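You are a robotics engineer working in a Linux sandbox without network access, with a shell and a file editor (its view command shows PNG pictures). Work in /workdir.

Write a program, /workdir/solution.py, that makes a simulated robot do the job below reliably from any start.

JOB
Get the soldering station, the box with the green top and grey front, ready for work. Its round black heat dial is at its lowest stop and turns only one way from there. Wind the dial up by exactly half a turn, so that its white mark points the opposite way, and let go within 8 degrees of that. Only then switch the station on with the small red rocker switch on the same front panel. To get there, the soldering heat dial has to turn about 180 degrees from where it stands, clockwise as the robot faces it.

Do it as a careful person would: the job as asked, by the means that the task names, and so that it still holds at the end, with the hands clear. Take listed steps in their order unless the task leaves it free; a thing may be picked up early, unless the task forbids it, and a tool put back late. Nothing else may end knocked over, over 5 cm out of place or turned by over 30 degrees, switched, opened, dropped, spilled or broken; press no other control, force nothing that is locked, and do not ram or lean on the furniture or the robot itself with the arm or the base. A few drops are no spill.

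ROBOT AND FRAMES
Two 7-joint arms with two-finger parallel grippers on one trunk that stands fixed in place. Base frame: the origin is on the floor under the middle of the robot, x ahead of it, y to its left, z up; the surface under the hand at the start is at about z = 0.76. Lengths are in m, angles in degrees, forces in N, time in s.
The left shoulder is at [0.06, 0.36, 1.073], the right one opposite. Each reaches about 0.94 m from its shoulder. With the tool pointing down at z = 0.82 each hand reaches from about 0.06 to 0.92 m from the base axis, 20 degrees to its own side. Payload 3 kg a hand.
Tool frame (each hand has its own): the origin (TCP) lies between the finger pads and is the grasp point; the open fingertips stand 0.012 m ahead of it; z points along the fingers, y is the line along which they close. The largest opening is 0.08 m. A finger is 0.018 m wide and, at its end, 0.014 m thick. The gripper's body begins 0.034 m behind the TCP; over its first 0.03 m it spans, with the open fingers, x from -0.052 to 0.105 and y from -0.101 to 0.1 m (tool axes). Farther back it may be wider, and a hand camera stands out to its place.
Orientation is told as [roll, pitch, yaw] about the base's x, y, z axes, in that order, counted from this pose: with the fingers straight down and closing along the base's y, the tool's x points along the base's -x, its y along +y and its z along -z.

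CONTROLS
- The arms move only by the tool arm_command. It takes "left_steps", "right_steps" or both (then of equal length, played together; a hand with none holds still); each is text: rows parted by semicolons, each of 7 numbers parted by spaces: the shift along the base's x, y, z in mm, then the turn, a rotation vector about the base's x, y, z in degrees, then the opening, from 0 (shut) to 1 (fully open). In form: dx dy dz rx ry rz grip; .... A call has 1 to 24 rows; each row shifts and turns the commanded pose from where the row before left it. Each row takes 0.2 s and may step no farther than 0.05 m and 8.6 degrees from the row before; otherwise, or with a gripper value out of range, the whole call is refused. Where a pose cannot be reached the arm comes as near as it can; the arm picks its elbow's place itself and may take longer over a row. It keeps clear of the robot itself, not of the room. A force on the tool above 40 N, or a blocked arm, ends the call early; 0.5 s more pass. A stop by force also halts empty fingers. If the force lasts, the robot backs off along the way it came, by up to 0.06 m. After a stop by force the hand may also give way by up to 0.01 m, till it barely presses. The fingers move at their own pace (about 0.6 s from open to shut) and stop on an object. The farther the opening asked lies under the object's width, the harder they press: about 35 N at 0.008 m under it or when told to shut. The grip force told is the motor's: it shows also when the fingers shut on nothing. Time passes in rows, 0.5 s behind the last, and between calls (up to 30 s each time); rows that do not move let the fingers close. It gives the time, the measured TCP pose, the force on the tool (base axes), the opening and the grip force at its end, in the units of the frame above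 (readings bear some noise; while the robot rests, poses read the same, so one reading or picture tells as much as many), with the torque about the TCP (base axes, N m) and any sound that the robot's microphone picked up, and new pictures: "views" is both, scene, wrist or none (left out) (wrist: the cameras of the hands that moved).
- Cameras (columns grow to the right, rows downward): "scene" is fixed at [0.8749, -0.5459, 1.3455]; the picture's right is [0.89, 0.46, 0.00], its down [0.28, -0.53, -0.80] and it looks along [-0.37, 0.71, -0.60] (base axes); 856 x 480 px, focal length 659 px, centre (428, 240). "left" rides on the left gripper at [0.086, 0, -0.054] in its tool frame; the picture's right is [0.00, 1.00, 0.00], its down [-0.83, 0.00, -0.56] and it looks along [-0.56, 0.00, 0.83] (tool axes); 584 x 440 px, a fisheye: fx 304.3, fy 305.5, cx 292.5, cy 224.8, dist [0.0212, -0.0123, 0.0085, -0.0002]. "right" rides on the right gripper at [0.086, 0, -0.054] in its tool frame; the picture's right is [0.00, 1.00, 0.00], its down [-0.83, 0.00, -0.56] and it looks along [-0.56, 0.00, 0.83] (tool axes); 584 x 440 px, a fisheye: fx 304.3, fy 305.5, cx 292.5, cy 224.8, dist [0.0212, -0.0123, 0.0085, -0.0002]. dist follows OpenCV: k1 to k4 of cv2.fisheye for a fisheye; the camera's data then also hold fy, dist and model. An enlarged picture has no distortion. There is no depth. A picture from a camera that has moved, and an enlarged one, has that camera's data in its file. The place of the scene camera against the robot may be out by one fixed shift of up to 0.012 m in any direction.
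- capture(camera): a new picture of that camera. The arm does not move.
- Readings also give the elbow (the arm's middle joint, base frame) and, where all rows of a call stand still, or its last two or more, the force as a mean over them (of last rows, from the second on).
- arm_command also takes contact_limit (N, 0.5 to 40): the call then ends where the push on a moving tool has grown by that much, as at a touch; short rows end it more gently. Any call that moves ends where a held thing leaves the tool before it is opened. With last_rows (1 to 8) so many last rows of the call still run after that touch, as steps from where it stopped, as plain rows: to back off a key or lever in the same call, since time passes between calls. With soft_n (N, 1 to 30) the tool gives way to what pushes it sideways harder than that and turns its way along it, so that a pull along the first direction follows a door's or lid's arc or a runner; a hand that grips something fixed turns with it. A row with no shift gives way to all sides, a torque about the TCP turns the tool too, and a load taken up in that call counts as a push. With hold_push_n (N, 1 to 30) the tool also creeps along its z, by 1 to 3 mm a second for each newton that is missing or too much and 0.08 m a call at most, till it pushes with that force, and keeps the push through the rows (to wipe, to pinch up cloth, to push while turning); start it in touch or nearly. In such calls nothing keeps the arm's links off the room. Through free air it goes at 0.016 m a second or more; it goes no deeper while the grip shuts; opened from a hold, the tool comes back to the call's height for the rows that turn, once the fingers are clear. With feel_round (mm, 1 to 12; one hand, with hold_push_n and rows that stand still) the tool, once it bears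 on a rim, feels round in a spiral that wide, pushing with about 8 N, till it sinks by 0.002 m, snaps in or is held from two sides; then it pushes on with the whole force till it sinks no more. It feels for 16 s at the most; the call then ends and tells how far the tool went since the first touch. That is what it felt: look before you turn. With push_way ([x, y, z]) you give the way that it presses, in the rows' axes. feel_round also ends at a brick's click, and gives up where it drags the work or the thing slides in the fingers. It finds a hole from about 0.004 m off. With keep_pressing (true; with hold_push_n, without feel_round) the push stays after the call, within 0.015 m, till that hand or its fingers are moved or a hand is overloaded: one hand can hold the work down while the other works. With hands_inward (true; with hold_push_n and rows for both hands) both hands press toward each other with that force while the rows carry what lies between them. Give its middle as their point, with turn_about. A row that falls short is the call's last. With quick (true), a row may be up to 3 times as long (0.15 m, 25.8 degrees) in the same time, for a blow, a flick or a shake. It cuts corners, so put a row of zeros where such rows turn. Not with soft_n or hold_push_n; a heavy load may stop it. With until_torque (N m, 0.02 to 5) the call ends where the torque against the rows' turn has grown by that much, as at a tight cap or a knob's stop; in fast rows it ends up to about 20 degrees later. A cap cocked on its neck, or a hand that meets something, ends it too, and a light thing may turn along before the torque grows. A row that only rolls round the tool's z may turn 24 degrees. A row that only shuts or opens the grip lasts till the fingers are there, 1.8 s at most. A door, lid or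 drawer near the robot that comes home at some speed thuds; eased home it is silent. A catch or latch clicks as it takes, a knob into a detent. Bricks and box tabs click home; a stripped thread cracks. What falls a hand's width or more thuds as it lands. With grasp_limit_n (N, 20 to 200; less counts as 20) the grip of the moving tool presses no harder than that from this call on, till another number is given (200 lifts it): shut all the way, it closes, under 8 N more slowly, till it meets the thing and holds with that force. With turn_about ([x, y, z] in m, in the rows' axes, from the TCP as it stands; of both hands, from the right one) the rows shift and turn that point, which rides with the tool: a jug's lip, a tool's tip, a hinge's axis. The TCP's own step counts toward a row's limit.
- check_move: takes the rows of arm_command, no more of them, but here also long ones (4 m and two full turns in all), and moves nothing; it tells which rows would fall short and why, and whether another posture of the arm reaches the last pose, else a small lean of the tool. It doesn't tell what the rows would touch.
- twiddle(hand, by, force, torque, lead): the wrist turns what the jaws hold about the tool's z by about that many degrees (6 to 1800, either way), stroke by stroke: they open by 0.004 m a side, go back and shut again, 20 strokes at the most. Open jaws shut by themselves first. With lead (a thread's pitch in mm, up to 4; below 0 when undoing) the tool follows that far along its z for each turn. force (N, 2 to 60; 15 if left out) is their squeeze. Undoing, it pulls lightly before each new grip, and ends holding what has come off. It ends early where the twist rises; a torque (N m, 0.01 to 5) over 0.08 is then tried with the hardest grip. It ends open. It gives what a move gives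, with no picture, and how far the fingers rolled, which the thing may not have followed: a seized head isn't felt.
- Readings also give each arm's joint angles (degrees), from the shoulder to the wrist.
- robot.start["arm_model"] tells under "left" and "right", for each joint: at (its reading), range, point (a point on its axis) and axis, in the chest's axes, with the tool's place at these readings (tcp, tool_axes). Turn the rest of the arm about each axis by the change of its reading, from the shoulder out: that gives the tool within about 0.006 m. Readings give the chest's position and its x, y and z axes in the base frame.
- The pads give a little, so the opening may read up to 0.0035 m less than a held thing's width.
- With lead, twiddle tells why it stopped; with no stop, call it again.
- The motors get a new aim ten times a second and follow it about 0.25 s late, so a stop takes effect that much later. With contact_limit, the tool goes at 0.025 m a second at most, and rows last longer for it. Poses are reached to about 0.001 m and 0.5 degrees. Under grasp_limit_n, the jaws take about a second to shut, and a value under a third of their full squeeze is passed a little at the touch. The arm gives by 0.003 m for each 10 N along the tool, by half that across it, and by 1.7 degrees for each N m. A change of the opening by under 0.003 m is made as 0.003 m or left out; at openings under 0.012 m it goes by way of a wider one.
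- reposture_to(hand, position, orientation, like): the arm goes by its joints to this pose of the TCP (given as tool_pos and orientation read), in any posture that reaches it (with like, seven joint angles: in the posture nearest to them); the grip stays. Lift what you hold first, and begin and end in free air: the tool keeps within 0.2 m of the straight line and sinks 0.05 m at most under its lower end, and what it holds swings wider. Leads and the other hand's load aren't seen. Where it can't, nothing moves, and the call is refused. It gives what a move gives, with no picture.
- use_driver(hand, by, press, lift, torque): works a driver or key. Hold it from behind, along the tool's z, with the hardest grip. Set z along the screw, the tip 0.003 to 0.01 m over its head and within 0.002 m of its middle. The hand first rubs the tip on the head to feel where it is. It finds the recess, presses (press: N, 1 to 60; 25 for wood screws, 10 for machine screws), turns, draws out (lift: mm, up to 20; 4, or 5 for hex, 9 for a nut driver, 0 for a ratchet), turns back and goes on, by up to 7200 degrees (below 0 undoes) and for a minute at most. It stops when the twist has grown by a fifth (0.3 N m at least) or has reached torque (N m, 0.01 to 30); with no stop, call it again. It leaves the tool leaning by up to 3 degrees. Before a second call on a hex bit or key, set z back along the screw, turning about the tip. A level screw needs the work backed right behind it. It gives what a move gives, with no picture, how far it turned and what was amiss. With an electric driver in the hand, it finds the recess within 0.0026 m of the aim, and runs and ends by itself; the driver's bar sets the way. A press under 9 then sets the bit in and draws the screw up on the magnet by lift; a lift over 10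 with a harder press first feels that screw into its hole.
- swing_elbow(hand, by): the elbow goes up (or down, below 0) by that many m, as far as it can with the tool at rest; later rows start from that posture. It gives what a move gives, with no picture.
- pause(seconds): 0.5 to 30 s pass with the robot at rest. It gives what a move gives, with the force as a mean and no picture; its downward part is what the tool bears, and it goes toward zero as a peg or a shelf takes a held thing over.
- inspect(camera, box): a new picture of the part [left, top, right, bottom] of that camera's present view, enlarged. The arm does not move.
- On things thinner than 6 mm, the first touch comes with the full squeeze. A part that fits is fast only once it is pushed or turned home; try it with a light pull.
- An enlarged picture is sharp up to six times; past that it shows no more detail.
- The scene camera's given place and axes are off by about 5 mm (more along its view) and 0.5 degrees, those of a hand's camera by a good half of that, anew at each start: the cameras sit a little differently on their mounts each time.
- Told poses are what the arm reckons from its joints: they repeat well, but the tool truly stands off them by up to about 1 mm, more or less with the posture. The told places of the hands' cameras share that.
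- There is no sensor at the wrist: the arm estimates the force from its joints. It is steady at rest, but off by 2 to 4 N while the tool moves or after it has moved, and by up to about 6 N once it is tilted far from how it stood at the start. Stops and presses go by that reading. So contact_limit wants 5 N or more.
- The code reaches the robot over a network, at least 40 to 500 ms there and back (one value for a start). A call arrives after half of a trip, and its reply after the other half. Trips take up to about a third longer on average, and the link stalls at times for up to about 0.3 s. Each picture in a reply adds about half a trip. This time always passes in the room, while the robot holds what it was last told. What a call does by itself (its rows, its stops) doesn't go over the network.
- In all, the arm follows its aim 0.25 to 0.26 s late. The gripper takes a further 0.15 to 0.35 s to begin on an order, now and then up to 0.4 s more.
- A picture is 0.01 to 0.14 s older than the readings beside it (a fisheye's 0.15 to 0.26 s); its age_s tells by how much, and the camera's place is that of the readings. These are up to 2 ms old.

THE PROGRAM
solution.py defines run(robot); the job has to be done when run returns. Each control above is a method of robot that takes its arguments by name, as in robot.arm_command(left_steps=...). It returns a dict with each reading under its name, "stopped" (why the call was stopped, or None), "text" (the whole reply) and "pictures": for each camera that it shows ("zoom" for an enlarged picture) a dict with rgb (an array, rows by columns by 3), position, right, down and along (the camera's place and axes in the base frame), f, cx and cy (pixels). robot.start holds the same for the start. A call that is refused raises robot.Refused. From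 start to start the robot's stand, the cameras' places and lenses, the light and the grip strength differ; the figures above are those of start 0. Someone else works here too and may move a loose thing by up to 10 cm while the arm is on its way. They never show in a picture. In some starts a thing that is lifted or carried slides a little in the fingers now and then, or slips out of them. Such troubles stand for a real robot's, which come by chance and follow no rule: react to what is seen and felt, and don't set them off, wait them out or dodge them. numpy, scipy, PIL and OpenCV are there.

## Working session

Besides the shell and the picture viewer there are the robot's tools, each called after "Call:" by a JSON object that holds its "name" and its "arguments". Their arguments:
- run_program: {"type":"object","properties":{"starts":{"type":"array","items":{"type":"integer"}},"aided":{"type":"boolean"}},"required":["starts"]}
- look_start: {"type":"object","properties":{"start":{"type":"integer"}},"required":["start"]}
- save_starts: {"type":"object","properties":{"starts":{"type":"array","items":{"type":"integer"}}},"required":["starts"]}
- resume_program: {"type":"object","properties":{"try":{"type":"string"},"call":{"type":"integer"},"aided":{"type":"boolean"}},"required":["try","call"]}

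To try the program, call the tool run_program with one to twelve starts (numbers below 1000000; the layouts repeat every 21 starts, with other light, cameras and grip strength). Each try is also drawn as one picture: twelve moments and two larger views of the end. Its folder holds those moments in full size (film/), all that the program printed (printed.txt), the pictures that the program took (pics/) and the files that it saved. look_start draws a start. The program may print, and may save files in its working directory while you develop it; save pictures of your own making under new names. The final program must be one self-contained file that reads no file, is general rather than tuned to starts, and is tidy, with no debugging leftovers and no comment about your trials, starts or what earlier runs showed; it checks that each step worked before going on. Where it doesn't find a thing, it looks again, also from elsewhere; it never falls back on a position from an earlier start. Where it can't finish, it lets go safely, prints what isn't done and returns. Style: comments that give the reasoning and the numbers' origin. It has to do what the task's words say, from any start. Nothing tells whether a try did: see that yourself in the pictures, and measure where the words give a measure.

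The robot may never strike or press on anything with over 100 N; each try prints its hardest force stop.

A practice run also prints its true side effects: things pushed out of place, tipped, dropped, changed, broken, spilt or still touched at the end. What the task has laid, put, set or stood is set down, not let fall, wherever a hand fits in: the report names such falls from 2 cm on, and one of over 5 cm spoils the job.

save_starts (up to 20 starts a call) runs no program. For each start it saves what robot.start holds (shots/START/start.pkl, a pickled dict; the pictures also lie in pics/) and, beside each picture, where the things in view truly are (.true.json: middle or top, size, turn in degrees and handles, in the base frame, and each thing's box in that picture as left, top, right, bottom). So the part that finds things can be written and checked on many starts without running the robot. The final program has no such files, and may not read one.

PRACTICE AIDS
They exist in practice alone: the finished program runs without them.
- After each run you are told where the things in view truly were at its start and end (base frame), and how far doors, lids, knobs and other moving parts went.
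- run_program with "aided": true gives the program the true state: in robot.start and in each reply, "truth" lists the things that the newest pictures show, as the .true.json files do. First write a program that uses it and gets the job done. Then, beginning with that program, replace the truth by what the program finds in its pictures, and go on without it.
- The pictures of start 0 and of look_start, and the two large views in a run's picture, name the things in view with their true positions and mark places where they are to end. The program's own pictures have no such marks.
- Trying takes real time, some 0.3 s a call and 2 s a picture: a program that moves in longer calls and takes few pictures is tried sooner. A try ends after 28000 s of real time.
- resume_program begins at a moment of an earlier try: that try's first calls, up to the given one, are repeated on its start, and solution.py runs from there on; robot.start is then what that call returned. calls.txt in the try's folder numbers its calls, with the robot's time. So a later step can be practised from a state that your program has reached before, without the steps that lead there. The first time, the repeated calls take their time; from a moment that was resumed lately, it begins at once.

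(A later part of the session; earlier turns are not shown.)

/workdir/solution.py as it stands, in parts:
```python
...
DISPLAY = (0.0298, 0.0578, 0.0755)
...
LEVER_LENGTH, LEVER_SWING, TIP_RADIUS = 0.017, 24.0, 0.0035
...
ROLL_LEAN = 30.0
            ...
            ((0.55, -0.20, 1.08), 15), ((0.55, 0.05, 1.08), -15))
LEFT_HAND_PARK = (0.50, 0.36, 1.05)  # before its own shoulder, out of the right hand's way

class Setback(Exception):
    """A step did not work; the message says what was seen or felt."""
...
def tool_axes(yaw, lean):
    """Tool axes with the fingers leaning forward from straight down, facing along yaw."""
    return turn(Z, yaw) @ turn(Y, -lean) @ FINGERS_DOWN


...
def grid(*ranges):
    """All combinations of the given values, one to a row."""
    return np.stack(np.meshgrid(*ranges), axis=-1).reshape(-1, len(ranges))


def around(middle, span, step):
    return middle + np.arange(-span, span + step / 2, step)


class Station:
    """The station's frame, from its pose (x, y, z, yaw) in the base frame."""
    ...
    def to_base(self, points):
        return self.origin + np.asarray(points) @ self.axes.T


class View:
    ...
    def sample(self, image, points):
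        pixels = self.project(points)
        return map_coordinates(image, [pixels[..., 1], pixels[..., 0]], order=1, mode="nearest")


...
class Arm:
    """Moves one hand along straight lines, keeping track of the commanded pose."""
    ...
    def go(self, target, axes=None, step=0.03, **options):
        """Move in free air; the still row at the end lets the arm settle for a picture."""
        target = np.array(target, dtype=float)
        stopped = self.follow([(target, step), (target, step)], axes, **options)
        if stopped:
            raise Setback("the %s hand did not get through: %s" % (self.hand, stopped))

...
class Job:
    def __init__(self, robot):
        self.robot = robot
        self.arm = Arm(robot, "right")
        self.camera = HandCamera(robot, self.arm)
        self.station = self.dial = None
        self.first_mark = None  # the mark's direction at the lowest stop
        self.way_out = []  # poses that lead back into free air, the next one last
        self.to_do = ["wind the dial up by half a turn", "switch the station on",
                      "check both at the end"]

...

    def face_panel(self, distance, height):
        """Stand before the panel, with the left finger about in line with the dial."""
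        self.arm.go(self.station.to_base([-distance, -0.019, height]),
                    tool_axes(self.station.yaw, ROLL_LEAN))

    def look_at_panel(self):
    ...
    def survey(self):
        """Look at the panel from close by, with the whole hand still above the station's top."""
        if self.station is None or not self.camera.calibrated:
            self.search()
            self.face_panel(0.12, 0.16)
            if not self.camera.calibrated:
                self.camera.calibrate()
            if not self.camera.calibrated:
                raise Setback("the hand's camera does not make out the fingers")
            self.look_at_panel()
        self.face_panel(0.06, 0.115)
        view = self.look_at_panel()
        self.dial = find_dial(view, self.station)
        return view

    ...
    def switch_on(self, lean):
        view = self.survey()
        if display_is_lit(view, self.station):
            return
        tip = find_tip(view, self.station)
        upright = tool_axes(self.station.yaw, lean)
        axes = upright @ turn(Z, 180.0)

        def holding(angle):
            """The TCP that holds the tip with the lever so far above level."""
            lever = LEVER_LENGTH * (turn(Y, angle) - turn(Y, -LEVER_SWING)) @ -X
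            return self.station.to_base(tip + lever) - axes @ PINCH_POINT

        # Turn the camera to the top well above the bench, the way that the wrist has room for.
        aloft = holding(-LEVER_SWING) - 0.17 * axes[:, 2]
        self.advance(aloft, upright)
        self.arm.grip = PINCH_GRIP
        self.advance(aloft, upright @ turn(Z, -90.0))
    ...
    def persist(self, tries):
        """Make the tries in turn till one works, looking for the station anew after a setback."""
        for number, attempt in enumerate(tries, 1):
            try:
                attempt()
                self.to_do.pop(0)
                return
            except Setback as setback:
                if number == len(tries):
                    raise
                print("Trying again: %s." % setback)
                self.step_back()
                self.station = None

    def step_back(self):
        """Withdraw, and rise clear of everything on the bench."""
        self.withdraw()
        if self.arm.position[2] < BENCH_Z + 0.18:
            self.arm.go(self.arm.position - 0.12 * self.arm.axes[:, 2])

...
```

Call:
{"name": "run_program", "arguments": {"starts": [1,2,8,16,4,5,14,37]}}

```text
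start 1: the program ran to its end; ended at 97 s after 46 calls; force stops 0; side effects: none; picture: runs/011_start1/film.png
truly, at the start (base frame, m): soldering heat dial middle [0.794, 0.058, 0.793], turned to 0.0 degrees (shut 0.0, open 270.0); soldering station switch middle [0.795, -0.003, 0.786], turned to -24.0 degrees (shut -24.0, open 24.0); soldering iron middle [0.634, -0.1, 0.794], turned 180.0 degrees; soldering iron stand middle [0.642, -0.116, 0.781], turned 180.0 degrees; solder reel middle [0.67, -0.23, 0.774], turned -90.0 degrees; cell tester middle [0.615, 0.22, 0.786], turned -90.0 degrees; cell test button middle [0.58, 0.191, 0.784], slid to -0.0 (shut 0.0, open 0.002); spray bottle trigger middle [0.832, -0.231, 0.985], turned to -0.0 degrees (shut 0.0, open 20.0); finished repairs tray middle [0.59, -0.36, 0.774], turned -90.0 degrees; spray bottle middle [0.82, -0.265, 0.895], turned -110.0 degrees; length of solder wire middle [0.671, -0.002, 0.76], turned -80.0 degrees; white charging case lid middle [0.774, 0.266, 0.863], turned to -0.0 degrees (shut 0.0, open 105.0); precision screwdriver middle [0.546, 0.369, 0.764], turned 76.0 degrees; charging circuit board middle [0.61, 0.035, 0.762], turned -82.0 degrees; metal spudger middle [0.572, 0.364, 0.762], turned -102.0 degrees; cleaning brush middle [0.51, 0.381, 0.767], turned -88.0 degrees
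truly, at the end (base frame, m): soldering heat dial middle [0.794, 0.058, 0.793], turned to 178.8 degrees (shut 0.0, open 270.0); soldering station switch middle [0.795, -0.003, 0.795], turned to 24.0 degrees (shut -24.0, open 24.0); alcohol dispenser middle [0.695, 0.1, 0.799], turned -90.0 degrees; soldering iron middle [0.634, -0.1, 0.794], turned 180.0 degrees; length of solder wire middle [0.671, -0.002, 0.76], turned -80.0 degrees; charging circuit board middle [0.61, 0.035, 0.762], turned -82.0 degrees; soldering station middle [0.87, 0.03, 0.805], turned -90.0 degrees; soldering iron stand middle [0.642, -0.116, 0.781], turned 180.0 degrees; charging circuit board middle [0.545, 0.045, 0.762], turned -104.0 degrees; cleaning brush middle [0.51, 0.381, 0.767], turned -88.0 degrees; spray bottle trigger middle [0.832, -0.231, 0.985], turned to -0.0 degrees (shut 0.0, open 20.0); cell test button middle [0.58, 0.191, 0.784], slid to -0.0 (shut 0.0, open 0.002); precision screwdriver middle [0.546, 0.369, 0.764], turned 76.0 degrees; cell tester middle [0.615, 0.22, 0.786], turned -90.0 degrees; white charging case lid middle [0.774, 0.266, 0.863], turned to -0.0 degrees (shut 0.0, open 105.0); silicone ear tip middle [0.53, 0.14, 0.763], turned -98.0 degrees
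truly, parts that move: soldering heat dial turns from 0 (shut) to 270 (open) degrees: 0 at the start, 0 to 178.8 on the way, 178.8 at the end; soldering station switch turns from -24 (shut) to 24 (open) degrees: -24 at the start, -24 to 24 on the way, 24 at the end; cell test button slides from 0 (shut) to 2 (open) mm: -0 at the start, -0 to -0 on the way, -0 at the end; spray bottle trigger turns from 0 (shut) to 20 (open) degrees: -0 at the start, -0 to -0 on the way, -0 at the end; white charging case lid turns from 0 (shut) to 105 (open) degrees: -0 at the start, -0 to -0 on the way, -0 at the end
The dial is wound up by 179.3 degrees and the station is on.

start 2: the program ran to its end; ended at 102 s after 46 calls; force stops 0; side effects: none; picture: runs/011_start2/film.png
truly, at the start (base frame, m): soldering heat dial middle [0.844, 0.008, 0.793], turned to 0.0 degrees (shut 0.0, open 270.0); soldering station switch middle [0.845, -0.053, 0.786], turned to -24.0 degrees (shut -24.0, open 24.0); cleaning brush middle [0.56, 0.331, 0.767], turned -88.0 degrees; precision screwdriver middle [0.596, 0.319, 0.764], turned 76.0 degrees; cell test button middle [0.63, 0.141, 0.784], slid to -0.0 (shut 0.0, open 0.002); cell tester middle [0.665, 0.17, 0.786], turned -90.0 degrees; metal spudger middle [0.622, 0.314, 0.762], turned -102.0 degrees; silicone ear tip middle [0.58, 0.09, 0.763], turned -98.0 degrees; cleaning cloth middle [0.719, 0.304, 0.772], its own corners [[0.683, 0.37, 0.763], [0.678, 0.364, 0.769], [0.661, 0.359, 0.772], [0.683, 0.37, 0.78]], 28% lying open; white earbud middle [0.682, 0.386, 0.767], turned 162.0 degrees; charging circuit board middle [0.595, -0.005, 0.762], turned -104.0 degrees; white charging case lid middle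 [0.824, 0.216, 0.863], turned to -0.0 degrees (shut 0.0, open 105.0); soldering iron stand middle [0.692, -0.166, 0.781], turned 180.0 degrees; alcohol dispenser middle [0.745, 0.05, 0.799], turned -90.0 degrees; finished repairs tray middle [0.64, -0.41, 0.774], turned -90.0 degrees; pliers handle middle [0.665, 0.456, 0.765], turned to -0.0 degrees (shut 0.0, open 25.0)
truly, at the end (base frame, m): soldering heat dial middle [0.844, 0.008, 0.793], turned to 181.4 degrees (shut 0.0, open 270.0); soldering station switch middle [0.845, -0.053, 0.795], turned to 23.7 degrees (shut -24.0, open 24.0); alcohol dispenser middle [0.745, 0.05, 0.799], turned -90.0 degrees; soldering iron middle [0.684, -0.15, 0.794], turned 180.0 degrees; length of solder wire middle [0.721, -0.052, 0.76], turned -80.0 degrees; charging circuit board middle [0.66, -0.015, 0.762], turned -82.0 degrees; soldering station middle [0.92, -0.02, 0.805], turned -90.0 degrees; soldering iron stand middle [0.692, -0.166, 0.781], turned 180.0 degrees; charging circuit board middle [0.595, -0.005, 0.762], turned -104.0 degrees; spray bottle trigger middle [0.882, -0.281, 0.985], turned to -0.0 degrees (shut 0.0, open 20.0); cell test button middle [0.63, 0.141, 0.784], slid to -0.0 (shut 0.0, open 0.002); cleaning brush middle [0.56, 0.331, 0.767], turned -88.0 degrees; cell tester middle [0.665, 0.17, 0.786], turned -90.0 degrees; white charging case lid middle [0.824, 0.216, 0.863], turned to -0.0 degrees (shut 0.0, open 105.0); silicone ear tip middle [0.58, 0.09, 0.763], turned -98.0 degrees; precision screwdriver middle [0.596, 0.319, 0.764], turned 76.0 degrees
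truly, parts that move: soldering heat dial turns from 0 (shut) to 270 (open) degrees: 0 at the start, 0 to 181.4 on the way, 181.4 at the end; soldering station switch turns from -24 (shut) to 24 (open) degrees: -24 at the start, -24 to 23.7 on the way, 23.7 at the end; cell test button slides from 0 (shut) to 2 (open) mm: -0 at the start, -0 to -0 on the way, -0 at the end; white charging case lid turns from 0 (shut) to 105 (open) degrees: -0 at the start, -0 to -0 on the way, -0 at the end; pliers handle turns from 0 (shut) to 25 (open) degrees: -0 at the start, -0 to -0 on the way, -0 at the end; spray bottle trigger turns from 0 (shut) to 20 (open) degrees: -0 at the start, -0 to -0 on the way, -0 at the end
The dial is wound up by 179.8 degrees and the station is on.

start 8: the program ran to its end; ended at 83 s after 46 calls; force stops 0; side effects: none; picture: runs/011_start8/film.png
truly, at the start (base frame, m): soldering heat dial middle [0.794, -0.042, 0.793], turned to 0.0 degrees (shut 0.0, open 270.0); soldering station switch middle [0.795, -0.103, 0.786], turned to -24.0 degrees (shut -24.0, open 24.0); solder reel middle [0.67, -0.33, 0.774], turned -90.0 degrees; spray bottle trigger middle [0.832, -0.331, 0.985], turned to -0.0 degrees (shut 0.0, open 20.0); cell tester middle [0.615, 0.12, 0.786], turned -90.0 degrees; soldering iron middle [0.634, -0.2, 0.794], turned 180.0 degrees; cell test button middle [0.58, 0.091, 0.784], slid to -0.0 (shut 0.0, open 0.002); white charging case lid middle [0.774, 0.166, 0.863], turned to -0.0 degrees (shut 0.0, open 105.0); soldering iron stand middle [0.642, -0.216, 0.781], turned 180.0 degrees; spray bottle middle [0.82, -0.365, 0.895], turned -110.0 degrees; precision screwdriver middle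 [0.546, 0.269, 0.764], turned 76.0 degrees; metal spudger middle [0.572, 0.264, 0.762], turned -102.0 degrees; earbud charging case middle [0.797, 0.172, 0.863], turned 104.0 degrees; cleaning cloth middle [0.669, 0.254, 0.772], its own corners [[0.633, 0.32, 0.763], [0.628, 0.314, 0.769], [0.611, 0.309, 0.772], [0.633, 0.32, 0.78]], 28% lying open; finished repairs tray middle [0.59, -0.46, 0.774], turned -90.0 degrees; cleaning brush middle [0.51, 0.281, 0.767], turned -88.0 degrees
truly, at the end (base frame, m): soldering heat dial middle [0.794, -0.042, 0.793], turned to 180.0 degrees (shut 0.0, open 270.0); soldering station switch middle [0.795, -0.103, 0.795], turned to 24.0 degrees (shut -24.0, open 24.0); alcohol dispenser middle [0.695, 0.0, 0.799], turned -90.0 degrees; soldering iron middle [0.634, -0.2, 0.794], turned 180.0 degrees; length of solder wire middle [0.671, -0.102, 0.76], turned -80.0 degrees; charging circuit board middle [0.61, -0.065, 0.762], turned -82.0 degrees; soldering station middle [0.87, -0.07, 0.805], turned -90.0 degrees; soldering iron stand middle [0.642, -0.216, 0.781], turned 180.0 degrees; charging circuit board middle [0.545, -0.055, 0.762], turned -104.0 degrees; cell test button middle [0.58, 0.091, 0.784], slid to -0.0 (shut 0.0, open 0.002); spray bottle trigger middle [0.832, -0.331, 0.985], turned to -0.0 degrees (shut 0.0, open 20.0); cell tester middle [0.615, 0.12, 0.786], turned -90.0 degrees; white charging case lid middle [0.774, 0.166, 0.863], turned to -0.0 degrees (shut 0.0, open 105.0); silicone ear tip middle [0.53, 0.04, 0.763], turned -98.0 degrees; cleaning brush middle [0.51, 0.281, 0.767], turned -88.0 degrees; earbud charging case middle [0.797, 0.172, 0.863], turned 104.0 degrees
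truly, parts that move: soldering heat dial turns from 0 (shut) to 270 (open) degrees: 0 at the start, 0 to 180 on the way, 180 at the end; soldering station switch turns from -24 (shut) to 24 (open) degrees: -24 at the start, -24 to 24 on the way, 24 at the end; spray bottle trigger turns from 0 (shut) to 20 (open) degrees: -0 at the start, -0 to -0 on the way, -0 at the end; cell test button slides from 0 (shut) to 2 (open) mm: -0 at the start, -0 to -0 on the way, -0 at the end; white charging case lid turns from 0 (shut) to 105 (open) degrees: -0 at the start, -0 to -0 on the way, -0 at the end; pliers handle turns from 0 (shut) to 25 (open) degrees: -0 at the start, -0 to -0 on the way, -0 at the end
The dial is wound up by 179.3 degrees and the station is on.

start 16: the program ran to its end; ended at 85 s after 46 calls; force stops 0; side effects: none; picture: runs/011_start16/film.png
truly, at the start (base frame, m): soldering heat dial middle [0.894, -0.042, 0.793], turned to 0.0 degrees (shut 0.0, open 270.0); soldering station switch middle [0.895, -0.103, 0.786], turned to -24.0 degrees (shut -24.0, open 24.0); cleaning brush middle [0.61, 0.281, 0.767], turned -88.0 degrees; precision screwdriver middle [0.646, 0.269, 0.764], turned 76.0 degrees; metal spudger middle [0.672, 0.265, 0.762], turned -102.0 degrees; cell test button middle [0.68, 0.091, 0.784], slid to -0.0 (shut 0.0, open 0.002); cell tester middle [0.715, 0.12, 0.786], turned -90.0 degrees; soldering iron stand middle [0.742, -0.216, 0.781], turned -180.0 degrees; silicone ear tip middle [0.63, 0.04, 0.763], turned -98.0 degrees; soldering iron middle [0.734, -0.2, 0.794], turned -180.0 degrees; cleaning cloth middle [0.769, 0.254, 0.772], its own corners [[0.733, 0.32, 0.763], [0.728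, 0.314, 0.769], [0.711, 0.309, 0.772], [0.733, 0.32, 0.78]], 28% lying open; white earbud middle [0.732, 0.336, 0.767], turned 162.0 degrees; solder reel middle [0.77, -0.33, 0.774], turned -90.0 degrees; finished repairs tray middle [0.69, -0.46, 0.774], turned -90.0 degrees; silicone ear tip middle [0.726, 0.351, 0.765], turned 162.0 degrees; pliers handle middle [0.715, 0.406, 0.765], turned to -0.0 degrees (shut 0.0, open 25.0)
truly, at the end (base frame, m): soldering heat dial middle [0.893, -0.042, 0.793], turned to 180.0 degrees (shut 0.0, open 270.0); soldering station switch middle [0.895, -0.103, 0.795], turned to 24.0 degrees (shut -24.0, open 24.0); alcohol dispenser middle [0.795, 0.0, 0.799], turned -90.0 degrees; soldering iron middle [0.734, -0.2, 0.794], turned -180.0 degrees; length of solder wire middle [0.771, -0.101, 0.76], turned -80.0 degrees; charging circuit board middle [0.71, -0.065, 0.762], turned -82.0 degrees; soldering station middle [0.97, -0.07, 0.805], turned -90.0 degrees; soldering iron stand middle [0.742, -0.216, 0.781], turned -180.0 degrees; charging circuit board middle [0.645, -0.055, 0.762], turned -104.0 degrees; spray bottle trigger middle [0.933, -0.331, 0.985], turned to -0.0 degrees (shut 0.0, open 20.0); cell test button middle [0.68, 0.091, 0.784], slid to -0.0 (shut 0.0, open 0.002); cell tester middle [0.715, 0.12, 0.786], turned -90.0 degrees; white charging case lid middle [0.874, 0.166, 0.863], turned to -0.0 degrees (shut 0.0, open 105.0); silicone ear tip middle [0.63, 0.04, 0.763], turned -98.0 degrees; earbud charging case middle [0.897, 0.172, 0.863], turned 104.0 degrees; solder reel middle [0.77, -0.33, 0.774], turned -90.0 degrees
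truly, parts that move: soldering heat dial turns from 0 (shut) to 270 (open) degrees: 0 at the start, 0 to 180 on the way, 180 at the end; soldering station switch turns from -24 (shut) to 24 (open) degrees: -24 at the start, -24 to 24 on the way, 24 at the end; cell test button slides from 0 (shut) to 2 (open) mm: -0 at the start, -0 to -0 on the way, -0 at the end; pliers handle turns from 0 (shut) to 25 (open) degrees: -0 at the start, -0 to -0 on the way, -0 at the end; blue charging case lid turns from 0 (shut) to 105 (open) degrees: -0 at the start, -0 to -0 on the way, -0 at the end; white charging case lid turns from 0 (shut) to 105 (open) degrees: -0 at the start, -0 to -0 on the way, -0 at the end; spray bottle trigger turns from 0 (shut) to 20 (open) degrees: -0 at the start, -0 to -0 on the way, -0 at the end
The dial is wound up by 179.7 degrees and the station is on.

start 4: the program ran to its end; ended at 92 s after 46 calls; force stops 0; side effects: none; picture: runs/011_start4/film.png
truly, at the start (base frame, m): soldering heat dial middle [0.794, 0.058, 0.793], turned to 0.0 degrees (shut 0.0, open 270.0); soldering station switch middle [0.795, -0.003, 0.786], turned to -24.0 degrees (shut -24.0, open 24.0); cell tester middle [0.615, 0.22, 0.786], turned -90.0 degrees; cell test button middle [0.58, 0.191, 0.784], slid to -0.0 (shut 0.0, open 0.002); precision screwdriver middle [0.546, 0.369, 0.764], turned 76.0 degrees; white charging case lid middle [0.774, 0.266, 0.863], turned to -0.0 degrees (shut 0.0, open 105.0); metal spudger middle [0.572, 0.364, 0.762], turned -102.0 degrees; cleaning brush middle [0.51, 0.381, 0.767], turned -88.0 degrees; cleaning cloth middle [0.669, 0.354, 0.772], its own corners [[0.633, 0.42, 0.763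], [0.628, 0.414, 0.769], [0.611, 0.409, 0.772], [0.633, 0.42, 0.78]], 28% lying open; silicone ear tip middle [0.53, 0.14, 0.763], turned -98.0 degrees; finished repairs tray middle [0.59, -0.36, 0.774], turned -90.0 degrees; earbud charging case middle [0.797, 0.272, 0.863], turned 104.0 degrees; solder reel middle [0.67, -0.23, 0.774], turned -90.0 degrees; soldering iron stand middle [0.642, -0.116, 0.781], turned 180.0 degrees; soldering iron middle [0.634, -0.1, 0.794], turned 180.0 degrees; alcohol dispenser middle [0.695, 0.1, 0.799], turned -90.0 degrees
truly, at the end (base frame, m): soldering heat dial middle [0.794, 0.058, 0.793], turned to 181.3 degrees (shut 0.0, open 270.0); soldering station switch middle [0.795, -0.003, 0.795], turned to 24.0 degrees (shut -24.0, open 24.0); alcohol dispenser middle [0.695, 0.1, 0.799], turned -90.0 degrees; soldering iron middle [0.634, -0.1, 0.794], turned 180.0 degrees; length of solder wire middle [0.671, -0.002, 0.76], turned -80.0 degrees; charging circuit board middle [0.61, 0.035, 0.762], turned -82.0 degrees; soldering station middle [0.87, 0.03, 0.805], turned -90.0 degrees; soldering iron stand middle [0.642, -0.116, 0.781], turned 180.0 degrees; charging circuit board middle [0.545, 0.045, 0.762], turned -104.0 degrees; spray bottle trigger middle [0.832, -0.231, 0.985], turned to -0.0 degrees (shut 0.0, open 20.0); cleaning brush middle [0.51, 0.381, 0.767], turned -88.0 degrees; cell test button middle [0.58, 0.191, 0.784], slid to -0.0 (shut 0.0, open 0.002); precision screwdriver middle [0.546, 0.369, 0.764], turned 76.0 degrees; cell tester middle [0.615, 0.22, 0.786], turned -90.0 degrees; white charging case lid middle [0.774, 0.266, 0.863], turned to -0.0 degrees (shut 0.0, open 105.0); silicone ear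 tip middle [0.53, 0.14, 0.763], turned -98.0 degrees
truly, parts that move: soldering heat dial turns from 0 (shut) to 270 (open) degrees: 0 at the start, 0 to 181.3 on the way, 181.3 at the end; soldering station switch turns from -24 (shut) to 24 (open) degrees: -24 at the start, -24 to 24 on the way, 24 at the end; cell test button slides from 0 (shut) to 2 (open) mm: -0 at the start, -0 to -0 on the way, -0 at the end; white charging case lid turns from 0 (shut) to 105 (open) degrees: -0 at the start, -0 to -0 on the way, -0 at the end; spray bottle trigger turns from 0 (shut) to 20 (open) degrees: -0 at the start, -0 to -0 on the way, -0 at the end; pliers handle turns from 0 (shut) to 25 (open) degrees: -0 at the start, -0 to -0 on the way, -0 at the end
The dial is wound up by 180.7 degrees and the station is on.

start 5: the program ran to its end; ended at 89 s after 46 calls; force stops 0; side effects: none; picture: runs/011_start5/film.png
truly, at the start (base frame, m): soldering heat dial middle [0.844, 0.008, 0.793], turned to 0.0 degrees (shut 0.0, open 270.0); soldering station switch middle [0.845, -0.053, 0.786], turned to -24.0 degrees (shut -24.0, open 24.0); cell test button middle [0.63, 0.141, 0.784], slid to -0.0 (shut 0.0, open 0.002); cell tester middle [0.665, 0.17, 0.786], turned -90.0 degrees; precision screwdriver middle [0.596, 0.319, 0.764], turned 76.0 degrees; cleaning brush middle [0.56, 0.331, 0.767], turned -88.0 degrees; metal spudger middle [0.622, 0.315, 0.762], turned -102.0 degrees; silicone ear tip middle [0.58, 0.09, 0.763], turned -98.0 degrees; soldering iron stand middle [0.692, -0.166, 0.781], turned -180.0 degrees; white charging case lid middle [0.824, 0.216, 0.863], turned to -0.0 degrees (shut 0.0, open 105.0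); soldering iron middle [0.684, -0.15, 0.794], turned -180.0 degrees; cleaning cloth middle [0.719, 0.304, 0.772], its own corners [[0.683, 0.37, 0.763], [0.678, 0.364, 0.769], [0.661, 0.359, 0.772], [0.683, 0.37, 0.78]], 28% lying open; earbud charging case middle [0.847, 0.222, 0.863], turned 104.0 degrees; charging circuit board middle [0.595, -0.005, 0.762], turned -104.0 degrees; white earbud middle [0.682, 0.386, 0.767], turned 162.0 degrees; solder reel middle [0.72, -0.28, 0.774], turned -90.0 degrees
truly, at the end (base frame, m): soldering heat dial middle [0.844, 0.008, 0.793], turned to 181.9 degrees (shut 0.0, open 270.0); soldering station switch middle [0.845, -0.053, 0.795], turned to 24.0 degrees (shut -24.0, open 24.0); alcohol dispenser middle [0.745, 0.05, 0.799], turned -90.0 degrees; soldering iron middle [0.684, -0.15, 0.794], turned -180.0 degrees; length of solder wire middle [0.721, -0.051, 0.76], turned -80.0 degrees; charging circuit board middle [0.66, -0.015, 0.762], turned -82.0 degrees; soldering station middle [0.92, -0.02, 0.805], turned -90.0 degrees; soldering iron stand middle [0.692, -0.166, 0.781], turned -180.0 degrees; charging circuit board middle [0.595, -0.005, 0.762], turned -104.0 degrees; spray bottle trigger middle [0.883, -0.281, 0.985], turned to -0.0 degrees (shut 0.0, open 20.0); cell test button middle [0.63, 0.141, 0.784], slid to -0.0 (shut 0.0, open 0.002); cleaning brush middle [0.56, 0.331, 0.767], turned -88.0 degrees; cell tester middle [0.665, 0.17, 0.786], turned -90.0 degrees; silicone ear tip middle [0.58, 0.09, 0.763], turned -98.0 degrees; white charging case lid middle [0.824, 0.216, 0.863], turned to -0.0 degrees (shut 0.0, open 105.0); precision screwdriver middle [0.596, 0.319, 0.764], turned 76.0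 degrees
truly, parts that move: soldering heat dial turns from 0 (shut) to 270 (open) degrees: 0 at the start, 0 to 181.9 on the way, 181.9 at the end; soldering station switch turns from -24 (shut) to 24 (open) degrees: -24 at the start, -24 to 24 on the way, 24 at the end; cell test button slides from 0 (shut) to 2 (open) mm: -0 at the start, -0 to -0 on the way, -0 at the end; white charging case lid turns from 0 (shut) to 105 (open) degrees: -0 at the start, -0 to -0 on the way, -0 at the end; pliers handle turns from 0 (shut) to 25 (open) degrees: -0 at the start, -0 to -0 on the way, -0 at the end; spray bottle trigger turns from 0 (shut) to 20 (open) degrees: -0 at the start, -0 to -0 on the way, -0 at the end
The dial is wound up by 180.6 degrees and the station is on.

start 14: the program ran to its end; ended at 86 s after 46 calls; force stops 0; side effects: none; picture: runs/011_start14/film.png
truly, at the start (base frame, m): soldering heat dial middle [0.794, -0.042, 0.793], turned to 0.0 degrees (shut 0.0, open 270.0); soldering station switch middle [0.795, -0.103, 0.786], turned to -24.0 degrees (shut -24.0, open 24.0); soldering iron stand middle [0.642, -0.216, 0.781], turned 180.0 degrees; soldering iron middle [0.634, -0.2, 0.794], turned 180.0 degrees; charging circuit board middle [0.545, -0.055, 0.762], turned -104.0 degrees; charging circuit board middle [0.61, -0.065, 0.762], turned -82.0 degrees; solder reel middle [0.67, -0.33, 0.774], turned -90.0 degrees; cell tester middle [0.615, 0.12, 0.786], turned -90.0 degrees; precision screwdriver middle [0.546, 0.269, 0.764], turned 76.0 degrees; length of solder wire middle [0.671, -0.102, 0.76], turned -80.0 degrees; cleaning brush middle [0.51, 0.281, 0.767], turned -88.0 degrees; cell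 test button middle [0.58, 0.091, 0.784], slid to -0.0 (shut 0.0, open 0.002); metal spudger middle [0.572, 0.264, 0.762], turned -102.0 degrees; white charging case lid middle [0.774, 0.166, 0.863], turned to -0.0 degrees (shut 0.0, open 105.0); cleaning cloth middle [0.669, 0.254, 0.772], its own corners [[0.633, 0.32, 0.763], [0.628, 0.314, 0.769], [0.611, 0.309, 0.772], [0.633, 0.32, 0.78]], 28% lying open; earbud charging case middle [0.797, 0.172, 0.863], turned 104.0 degrees
truly, at the end (base frame, m): soldering heat dial middle [0.794, -0.042, 0.793], turned to 182.6 degrees (shut 0.0, open 270.0); soldering station switch middle [0.795, -0.103, 0.795], turned to 24.0 degrees (shut -24.0, open 24.0); alcohol dispenser middle [0.695, 0.0, 0.799], turned -90.0 degrees; soldering iron middle [0.634, -0.2, 0.794], turned 180.0 degrees; length of solder wire middle [0.671, -0.102, 0.76], turned -80.0 degrees; charging circuit board middle [0.61, -0.065, 0.762], turned -82.0 degrees; soldering station middle [0.87, -0.07, 0.805], turned -90.0 degrees; soldering iron stand middle [0.642, -0.216, 0.781], turned 180.0 degrees; charging circuit board middle [0.545, -0.055, 0.762], turned -104.0 degrees; spray bottle trigger middle [0.832, -0.331, 0.985], turned to -0.0 degrees (shut 0.0, open 20.0); cell test button middle [0.58, 0.091, 0.784], slid to -0.0 (shut 0.0, open 0.002); cell tester middle [0.615, 0.12, 0.786], turned -90.0 degrees; white charging case lid middle [0.774, 0.166, 0.863], turned to -0.0 degrees (shut 0.0, open 105.0); silicone ear tip middle [0.53, 0.04, 0.763], turned -98.0 degrees; cleaning brush middle [0.51, 0.281, 0.767], turned -88.0 degrees; earbud charging case middle [0.797, 0.172, 0.863], turned 104.0 degrees
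truly, parts that move: soldering heat dial turns from 0 (shut) to 270 (open) degrees: 0 at the start, 0 to 182.6 on the way, 182.6 at the end; soldering station switch turns from -24 (shut) to 24 (open) degrees: -24 at the start, -24 to 24 on the way, 24 at the end; cell test button slides from 0 (shut) to 2 (open) mm: -0 at the start, -0 to -0 on the way, -0 at the end; white charging case lid turns from 0 (shut) to 105 (open) degrees: -0 at the start, -0 to -0 on the way, -0 at the end; pliers handle turns from 0 (shut) to 25 (open) degrees: -0 at the start, -0 to -0 on the way, -0 at the end; spray bottle trigger turns from 0 (shut) to 20 (open) degrees: -0 at the start, -0 to -0 on the way, -0 at the end
The dial is wound up by 181.3 degrees and the station is on.

start 37: the program ran to its end; ended at 91 s after 48 calls; force stops 0; side effects: none; picture: runs/011_start37/film.png
truly, at the start (base frame, m): soldering heat dial middle [0.894, -0.042, 0.793], turned to 0.0 degrees (shut 0.0, open 270.0); soldering station switch middle [0.895, -0.103, 0.786], turned to -24.0 degrees (shut -24.0, open 24.0); cleaning brush middle [0.61, 0.281, 0.767], turned -88.0 degrees; precision screwdriver middle [0.646, 0.269, 0.764], turned 76.0 degrees; metal spudger middle [0.672, 0.264, 0.762], turned -102.0 degrees; cell test button middle [0.68, 0.091, 0.784], slid to -0.0 (shut 0.0, open 0.002); cell tester middle [0.715, 0.12, 0.786], turned -90.0 degrees; silicone ear tip middle [0.63, 0.04, 0.763], turned -98.0 degrees; cleaning cloth middle [0.769, 0.254, 0.772], its own corners [[0.733, 0.319, 0.763], [0.728, 0.314, 0.769], [0.711, 0.309, 0.772], [0.733, 0.32, 0.78]], 28% lying open; white earbud middle [0.732, 0.336, 0.767], turned 162.0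 degrees; white charging case lid middle [0.874, 0.166, 0.863], turned to -0.0 degrees (shut 0.0, open 105.0); pliers handle middle [0.715, 0.406, 0.765], turned to -0.0 degrees (shut 0.0, open 25.0); earbud charging case middle [0.897, 0.172, 0.863], turned 104.0 degrees; precision screwdriver middle [0.757, 0.375, 0.764], turned -171.0 degrees; nipper pliers middle [0.757, 0.408, 0.768], turned -101.0 degrees; charging circuit board middle [0.645, -0.055, 0.762], turned -104.0 degrees
truly, at the end (base frame, m): soldering heat dial middle [0.894, -0.043, 0.793], turned to 179.6 degrees (shut 0.0, open 270.0); soldering station switch middle [0.895, -0.104, 0.795], turned to 24.0 degrees (shut -24.0, open 24.0); alcohol dispenser middle [0.795, 0.0, 0.799], turned -90.0 degrees; soldering iron middle [0.734, -0.2, 0.794], turned 180.0 degrees; length of solder wire middle [0.771, -0.102, 0.76], turned -80.0 degrees; charging circuit board middle [0.71, -0.065, 0.762], turned -82.0 degrees; soldering station middle [0.97, -0.07, 0.805], turned -90.0 degrees; soldering iron stand middle [0.742, -0.216, 0.781], turned 180.0 degrees; charging circuit board middle [0.645, -0.055, 0.762], turned -104.0 degrees; spray bottle trigger middle [0.932, -0.331, 0.985], turned to -0.0 degrees (shut 0.0, open 20.0); cell test button middle [0.68, 0.091, 0.784], slid to -0.0 (shut 0.0, open 0.002); cell tester middle [0.715, 0.12, 0.786], turned -90.0 degrees; silicone ear tip middle [0.63, 0.04, 0.763], turned -98.0 degrees; white charging case lid middle [0.874, 0.166, 0.863], turned to -0.0 degrees (shut 0.0, open 105.0); earbud charging case middle [0.897, 0.172, 0.863], turned 104.0 degrees; solder reel middle [0.77, -0.33, 0.774], turned -90.0 degrees
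truly, parts that move: soldering heat dial turns from 0 (shut) to 270 (open) degrees: 0 at the start, 0 to 179.6 on the way, 179.6 at the end; soldering station switch turns from -24 (shut) to 24 (open) degrees: -24 at the start, -24 to 24 on the way, 24 at the end; cell test button slides from 0 (shut) to 2 (open) mm: -0 at the start, -0 to -0 on the way, -0 at the end; white charging case lid turns from 0 (shut) to 105 (open) degrees: -0 at the start, -0 to -0 on the way, -0 at the end; pliers handle turns from 0 (shut) to 25 (open) degrees: -0 at the start, -0 to -0 on the way, -0 at the end; blue charging case lid turns from 0 (shut) to 105 (open) degrees: -0 at the start, -0 to -0 on the way, -0 at the end; tweezer leaf turns from 0 (shut) to 3 (open) degrees: 3 at the start, 3 to 3 on the way, 3 at the end; spray bottle trigger turns from 0 (shut) to 20 (open) degrees: -0 at the start, -0 to -0 on the way, -0 at the end
The dial is wound up by 179.5 degrees and the station is on.
```

```bash
cd /workdir; python3 - <<'E'
s=open('solution.py').read()
def rep(a,b):
    global s
    assert s.count(a)==1,a
    s=s.replace(a,b)
rep('''LEFT_HAND_PARK = (0.50''','''# Places (TCP, station's frame) from which to study the panel: first from afar, then from close
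# by with the whole hand still above the station's top, and from the next one after a setback.
# At y = -0.019 the left fingertip (0.047 m left of the TCP) is in line with the dial.
DISTANT_VIEWPOINT = (-0.12, -0.019, 0.16)
VIEWPOINTS = ((-0.06, -0.019, 0.115), (-0.06, -0.04, 0.125), (-0.08, -0.019, 0.13))
LEFT_HAND_PARK = (0.50''')
rep('''        self.station = self.dial = None
''','''        self.station = self.dial = self.tip = None
        self.setbacks = 0
''')
rep('''    def face_panel(self, distance, height):
        """Stand before the panel, with the left finger about in line with the dial."""
        self.arm.go(self.station.to_base([-distance, -0.019, height]),
                    tool_axes(self.station.yaw, ROLL_LEAN))
''','''    def face_panel(self, viewpoint):
        self.arm.go(self.station.to_base(viewpoint), tool_axes(self.station.yaw, ROLL_LEAN))
''')
rep('''        """Look at the panel from close by, with the whole hand still above the station's top."""''','''        """Find the station if need be, then its panel and dial in a close picture."""''')
rep("self.face_panel(0.12, 0.16)","self.face_panel(DISTANT_VIEWPOINT)")
rep("self.face_panel(0.06, 0.115)","self.face_panel(VIEWPOINTS[self.setbacks % len(VIEWPOINTS)])")
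rep('''        tip = find_tip(view, self.station)
        upright''','''        tip = find_tip(view, self.station)
        # A tip that has risen by more than half its travel is at ON: lifting it would force it.
        if self.tip is not None and tip[2] - self.tip[2] > LEVER_LENGTH * np.sin(np.radians(LEVER_SWING)):
            raise Setback("the switch is up, but the display is dark")
        self.tip = tip
        upright''')
rep('''                self.step_back()
                self.station = None
''','''                self.step_back()
                self.station = None
                self.setbacks += 1
''')
open('solution.py','w').write(s)
E
cp solution.py dev/main.py
cat > dev/log.py <<'E'

# ---- dev logging
import sys as _sys, collections as _c
LOG=_c.defaultdict(list)
_fo=fit_outline
def fit_outline(*a):
    r=_fo(*a); f=_sys._getframe(1); n=f.f_code.co_name
    if n in('fit_knob','fit_station'): n=f.f_back.f_code.co_name
    LOG[n].append(round(float(r[1]),2)); return r
_dl=display_is_lit
def display_is_lit(view,station):
    half, bottom, top = DISPLAY; across = around(0, 0.9 * half, 0.0005); red = view.rgb[..., 0]
    d = view.sample(red, station.to_base(grid([0], across, np.arange(bottom, top, 0.0005))))
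    g = np.median(view.sample(red, station.to_base(grid([0], across, [bottom - 0.002]))))
    LOG['lit'].append((round(float(np.mean(d>g)),2),round(float(np.percentile(d,90)/g),1))); return _dl(view,station)
_fr=Job.feel_for_rim
def _f(self):
    h=_fr(self); LOG['rim'].append(round(float(h)*1000,1)); return h
Job.feel_for_rim=_f
_tu=Job.turned
def _t(self,v):
    h=_tu(self,v); LOG['angle'].append(round(float(h),1)); return h
Job.turned=_t
_sg=Arm.set_grip
def _s(self,g,**k):
    _sg(self,g,**k)
    if g==0: LOG['w'].append(self.opening)
Arm.set_grip=_s
_run=run
def run(robot):
    try: _run(robot)
    finally:
        print({k:(v if k in('lit','rim','angle','w','fit_pads','find_station') else min(v)) for k,v in LOG.items()})
E
cat > dev/f1.py <<'E'

# ---- faults: all lookouts, wrong station, overshoot and way back, missed pinches with every lean
_fs=find_station; _n=_c.Counter()
def find_station(v):
    st=_fs(v); _n['fs']+=1
    print('lookout',_n['fs'],None if st is None else (st.origin.round(4).tolist(),round(st.yaw,1)))
    if _n['fs']<4: return None
    if _n['fs']==4 and st: return Station([*(st.origin+[-0.03,-0.05,0]),st.yaw])
    return st
_wd=Job.wind_dial
def _w(self):
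    global HALF_TURN
    if _n['wd']==0:
        for HALF_TURN in (190.,180.,185.): _wd(self)
        _n['wd']=1; HALF_TURN=180.
    _wd(self)
Job.wind_dial=_w
_ft=find_tip
def find_tip(v,st):
    t=_ft(v,st); _n['ft']+=1; print('tip',(t*1000).round(1))
    return t+[-0.016,0,0.002] if _n['ft']<4 else t
E
cat dev/main.py dev/log.py dev/f1.py > solution.py
```

```text
(no output)
```

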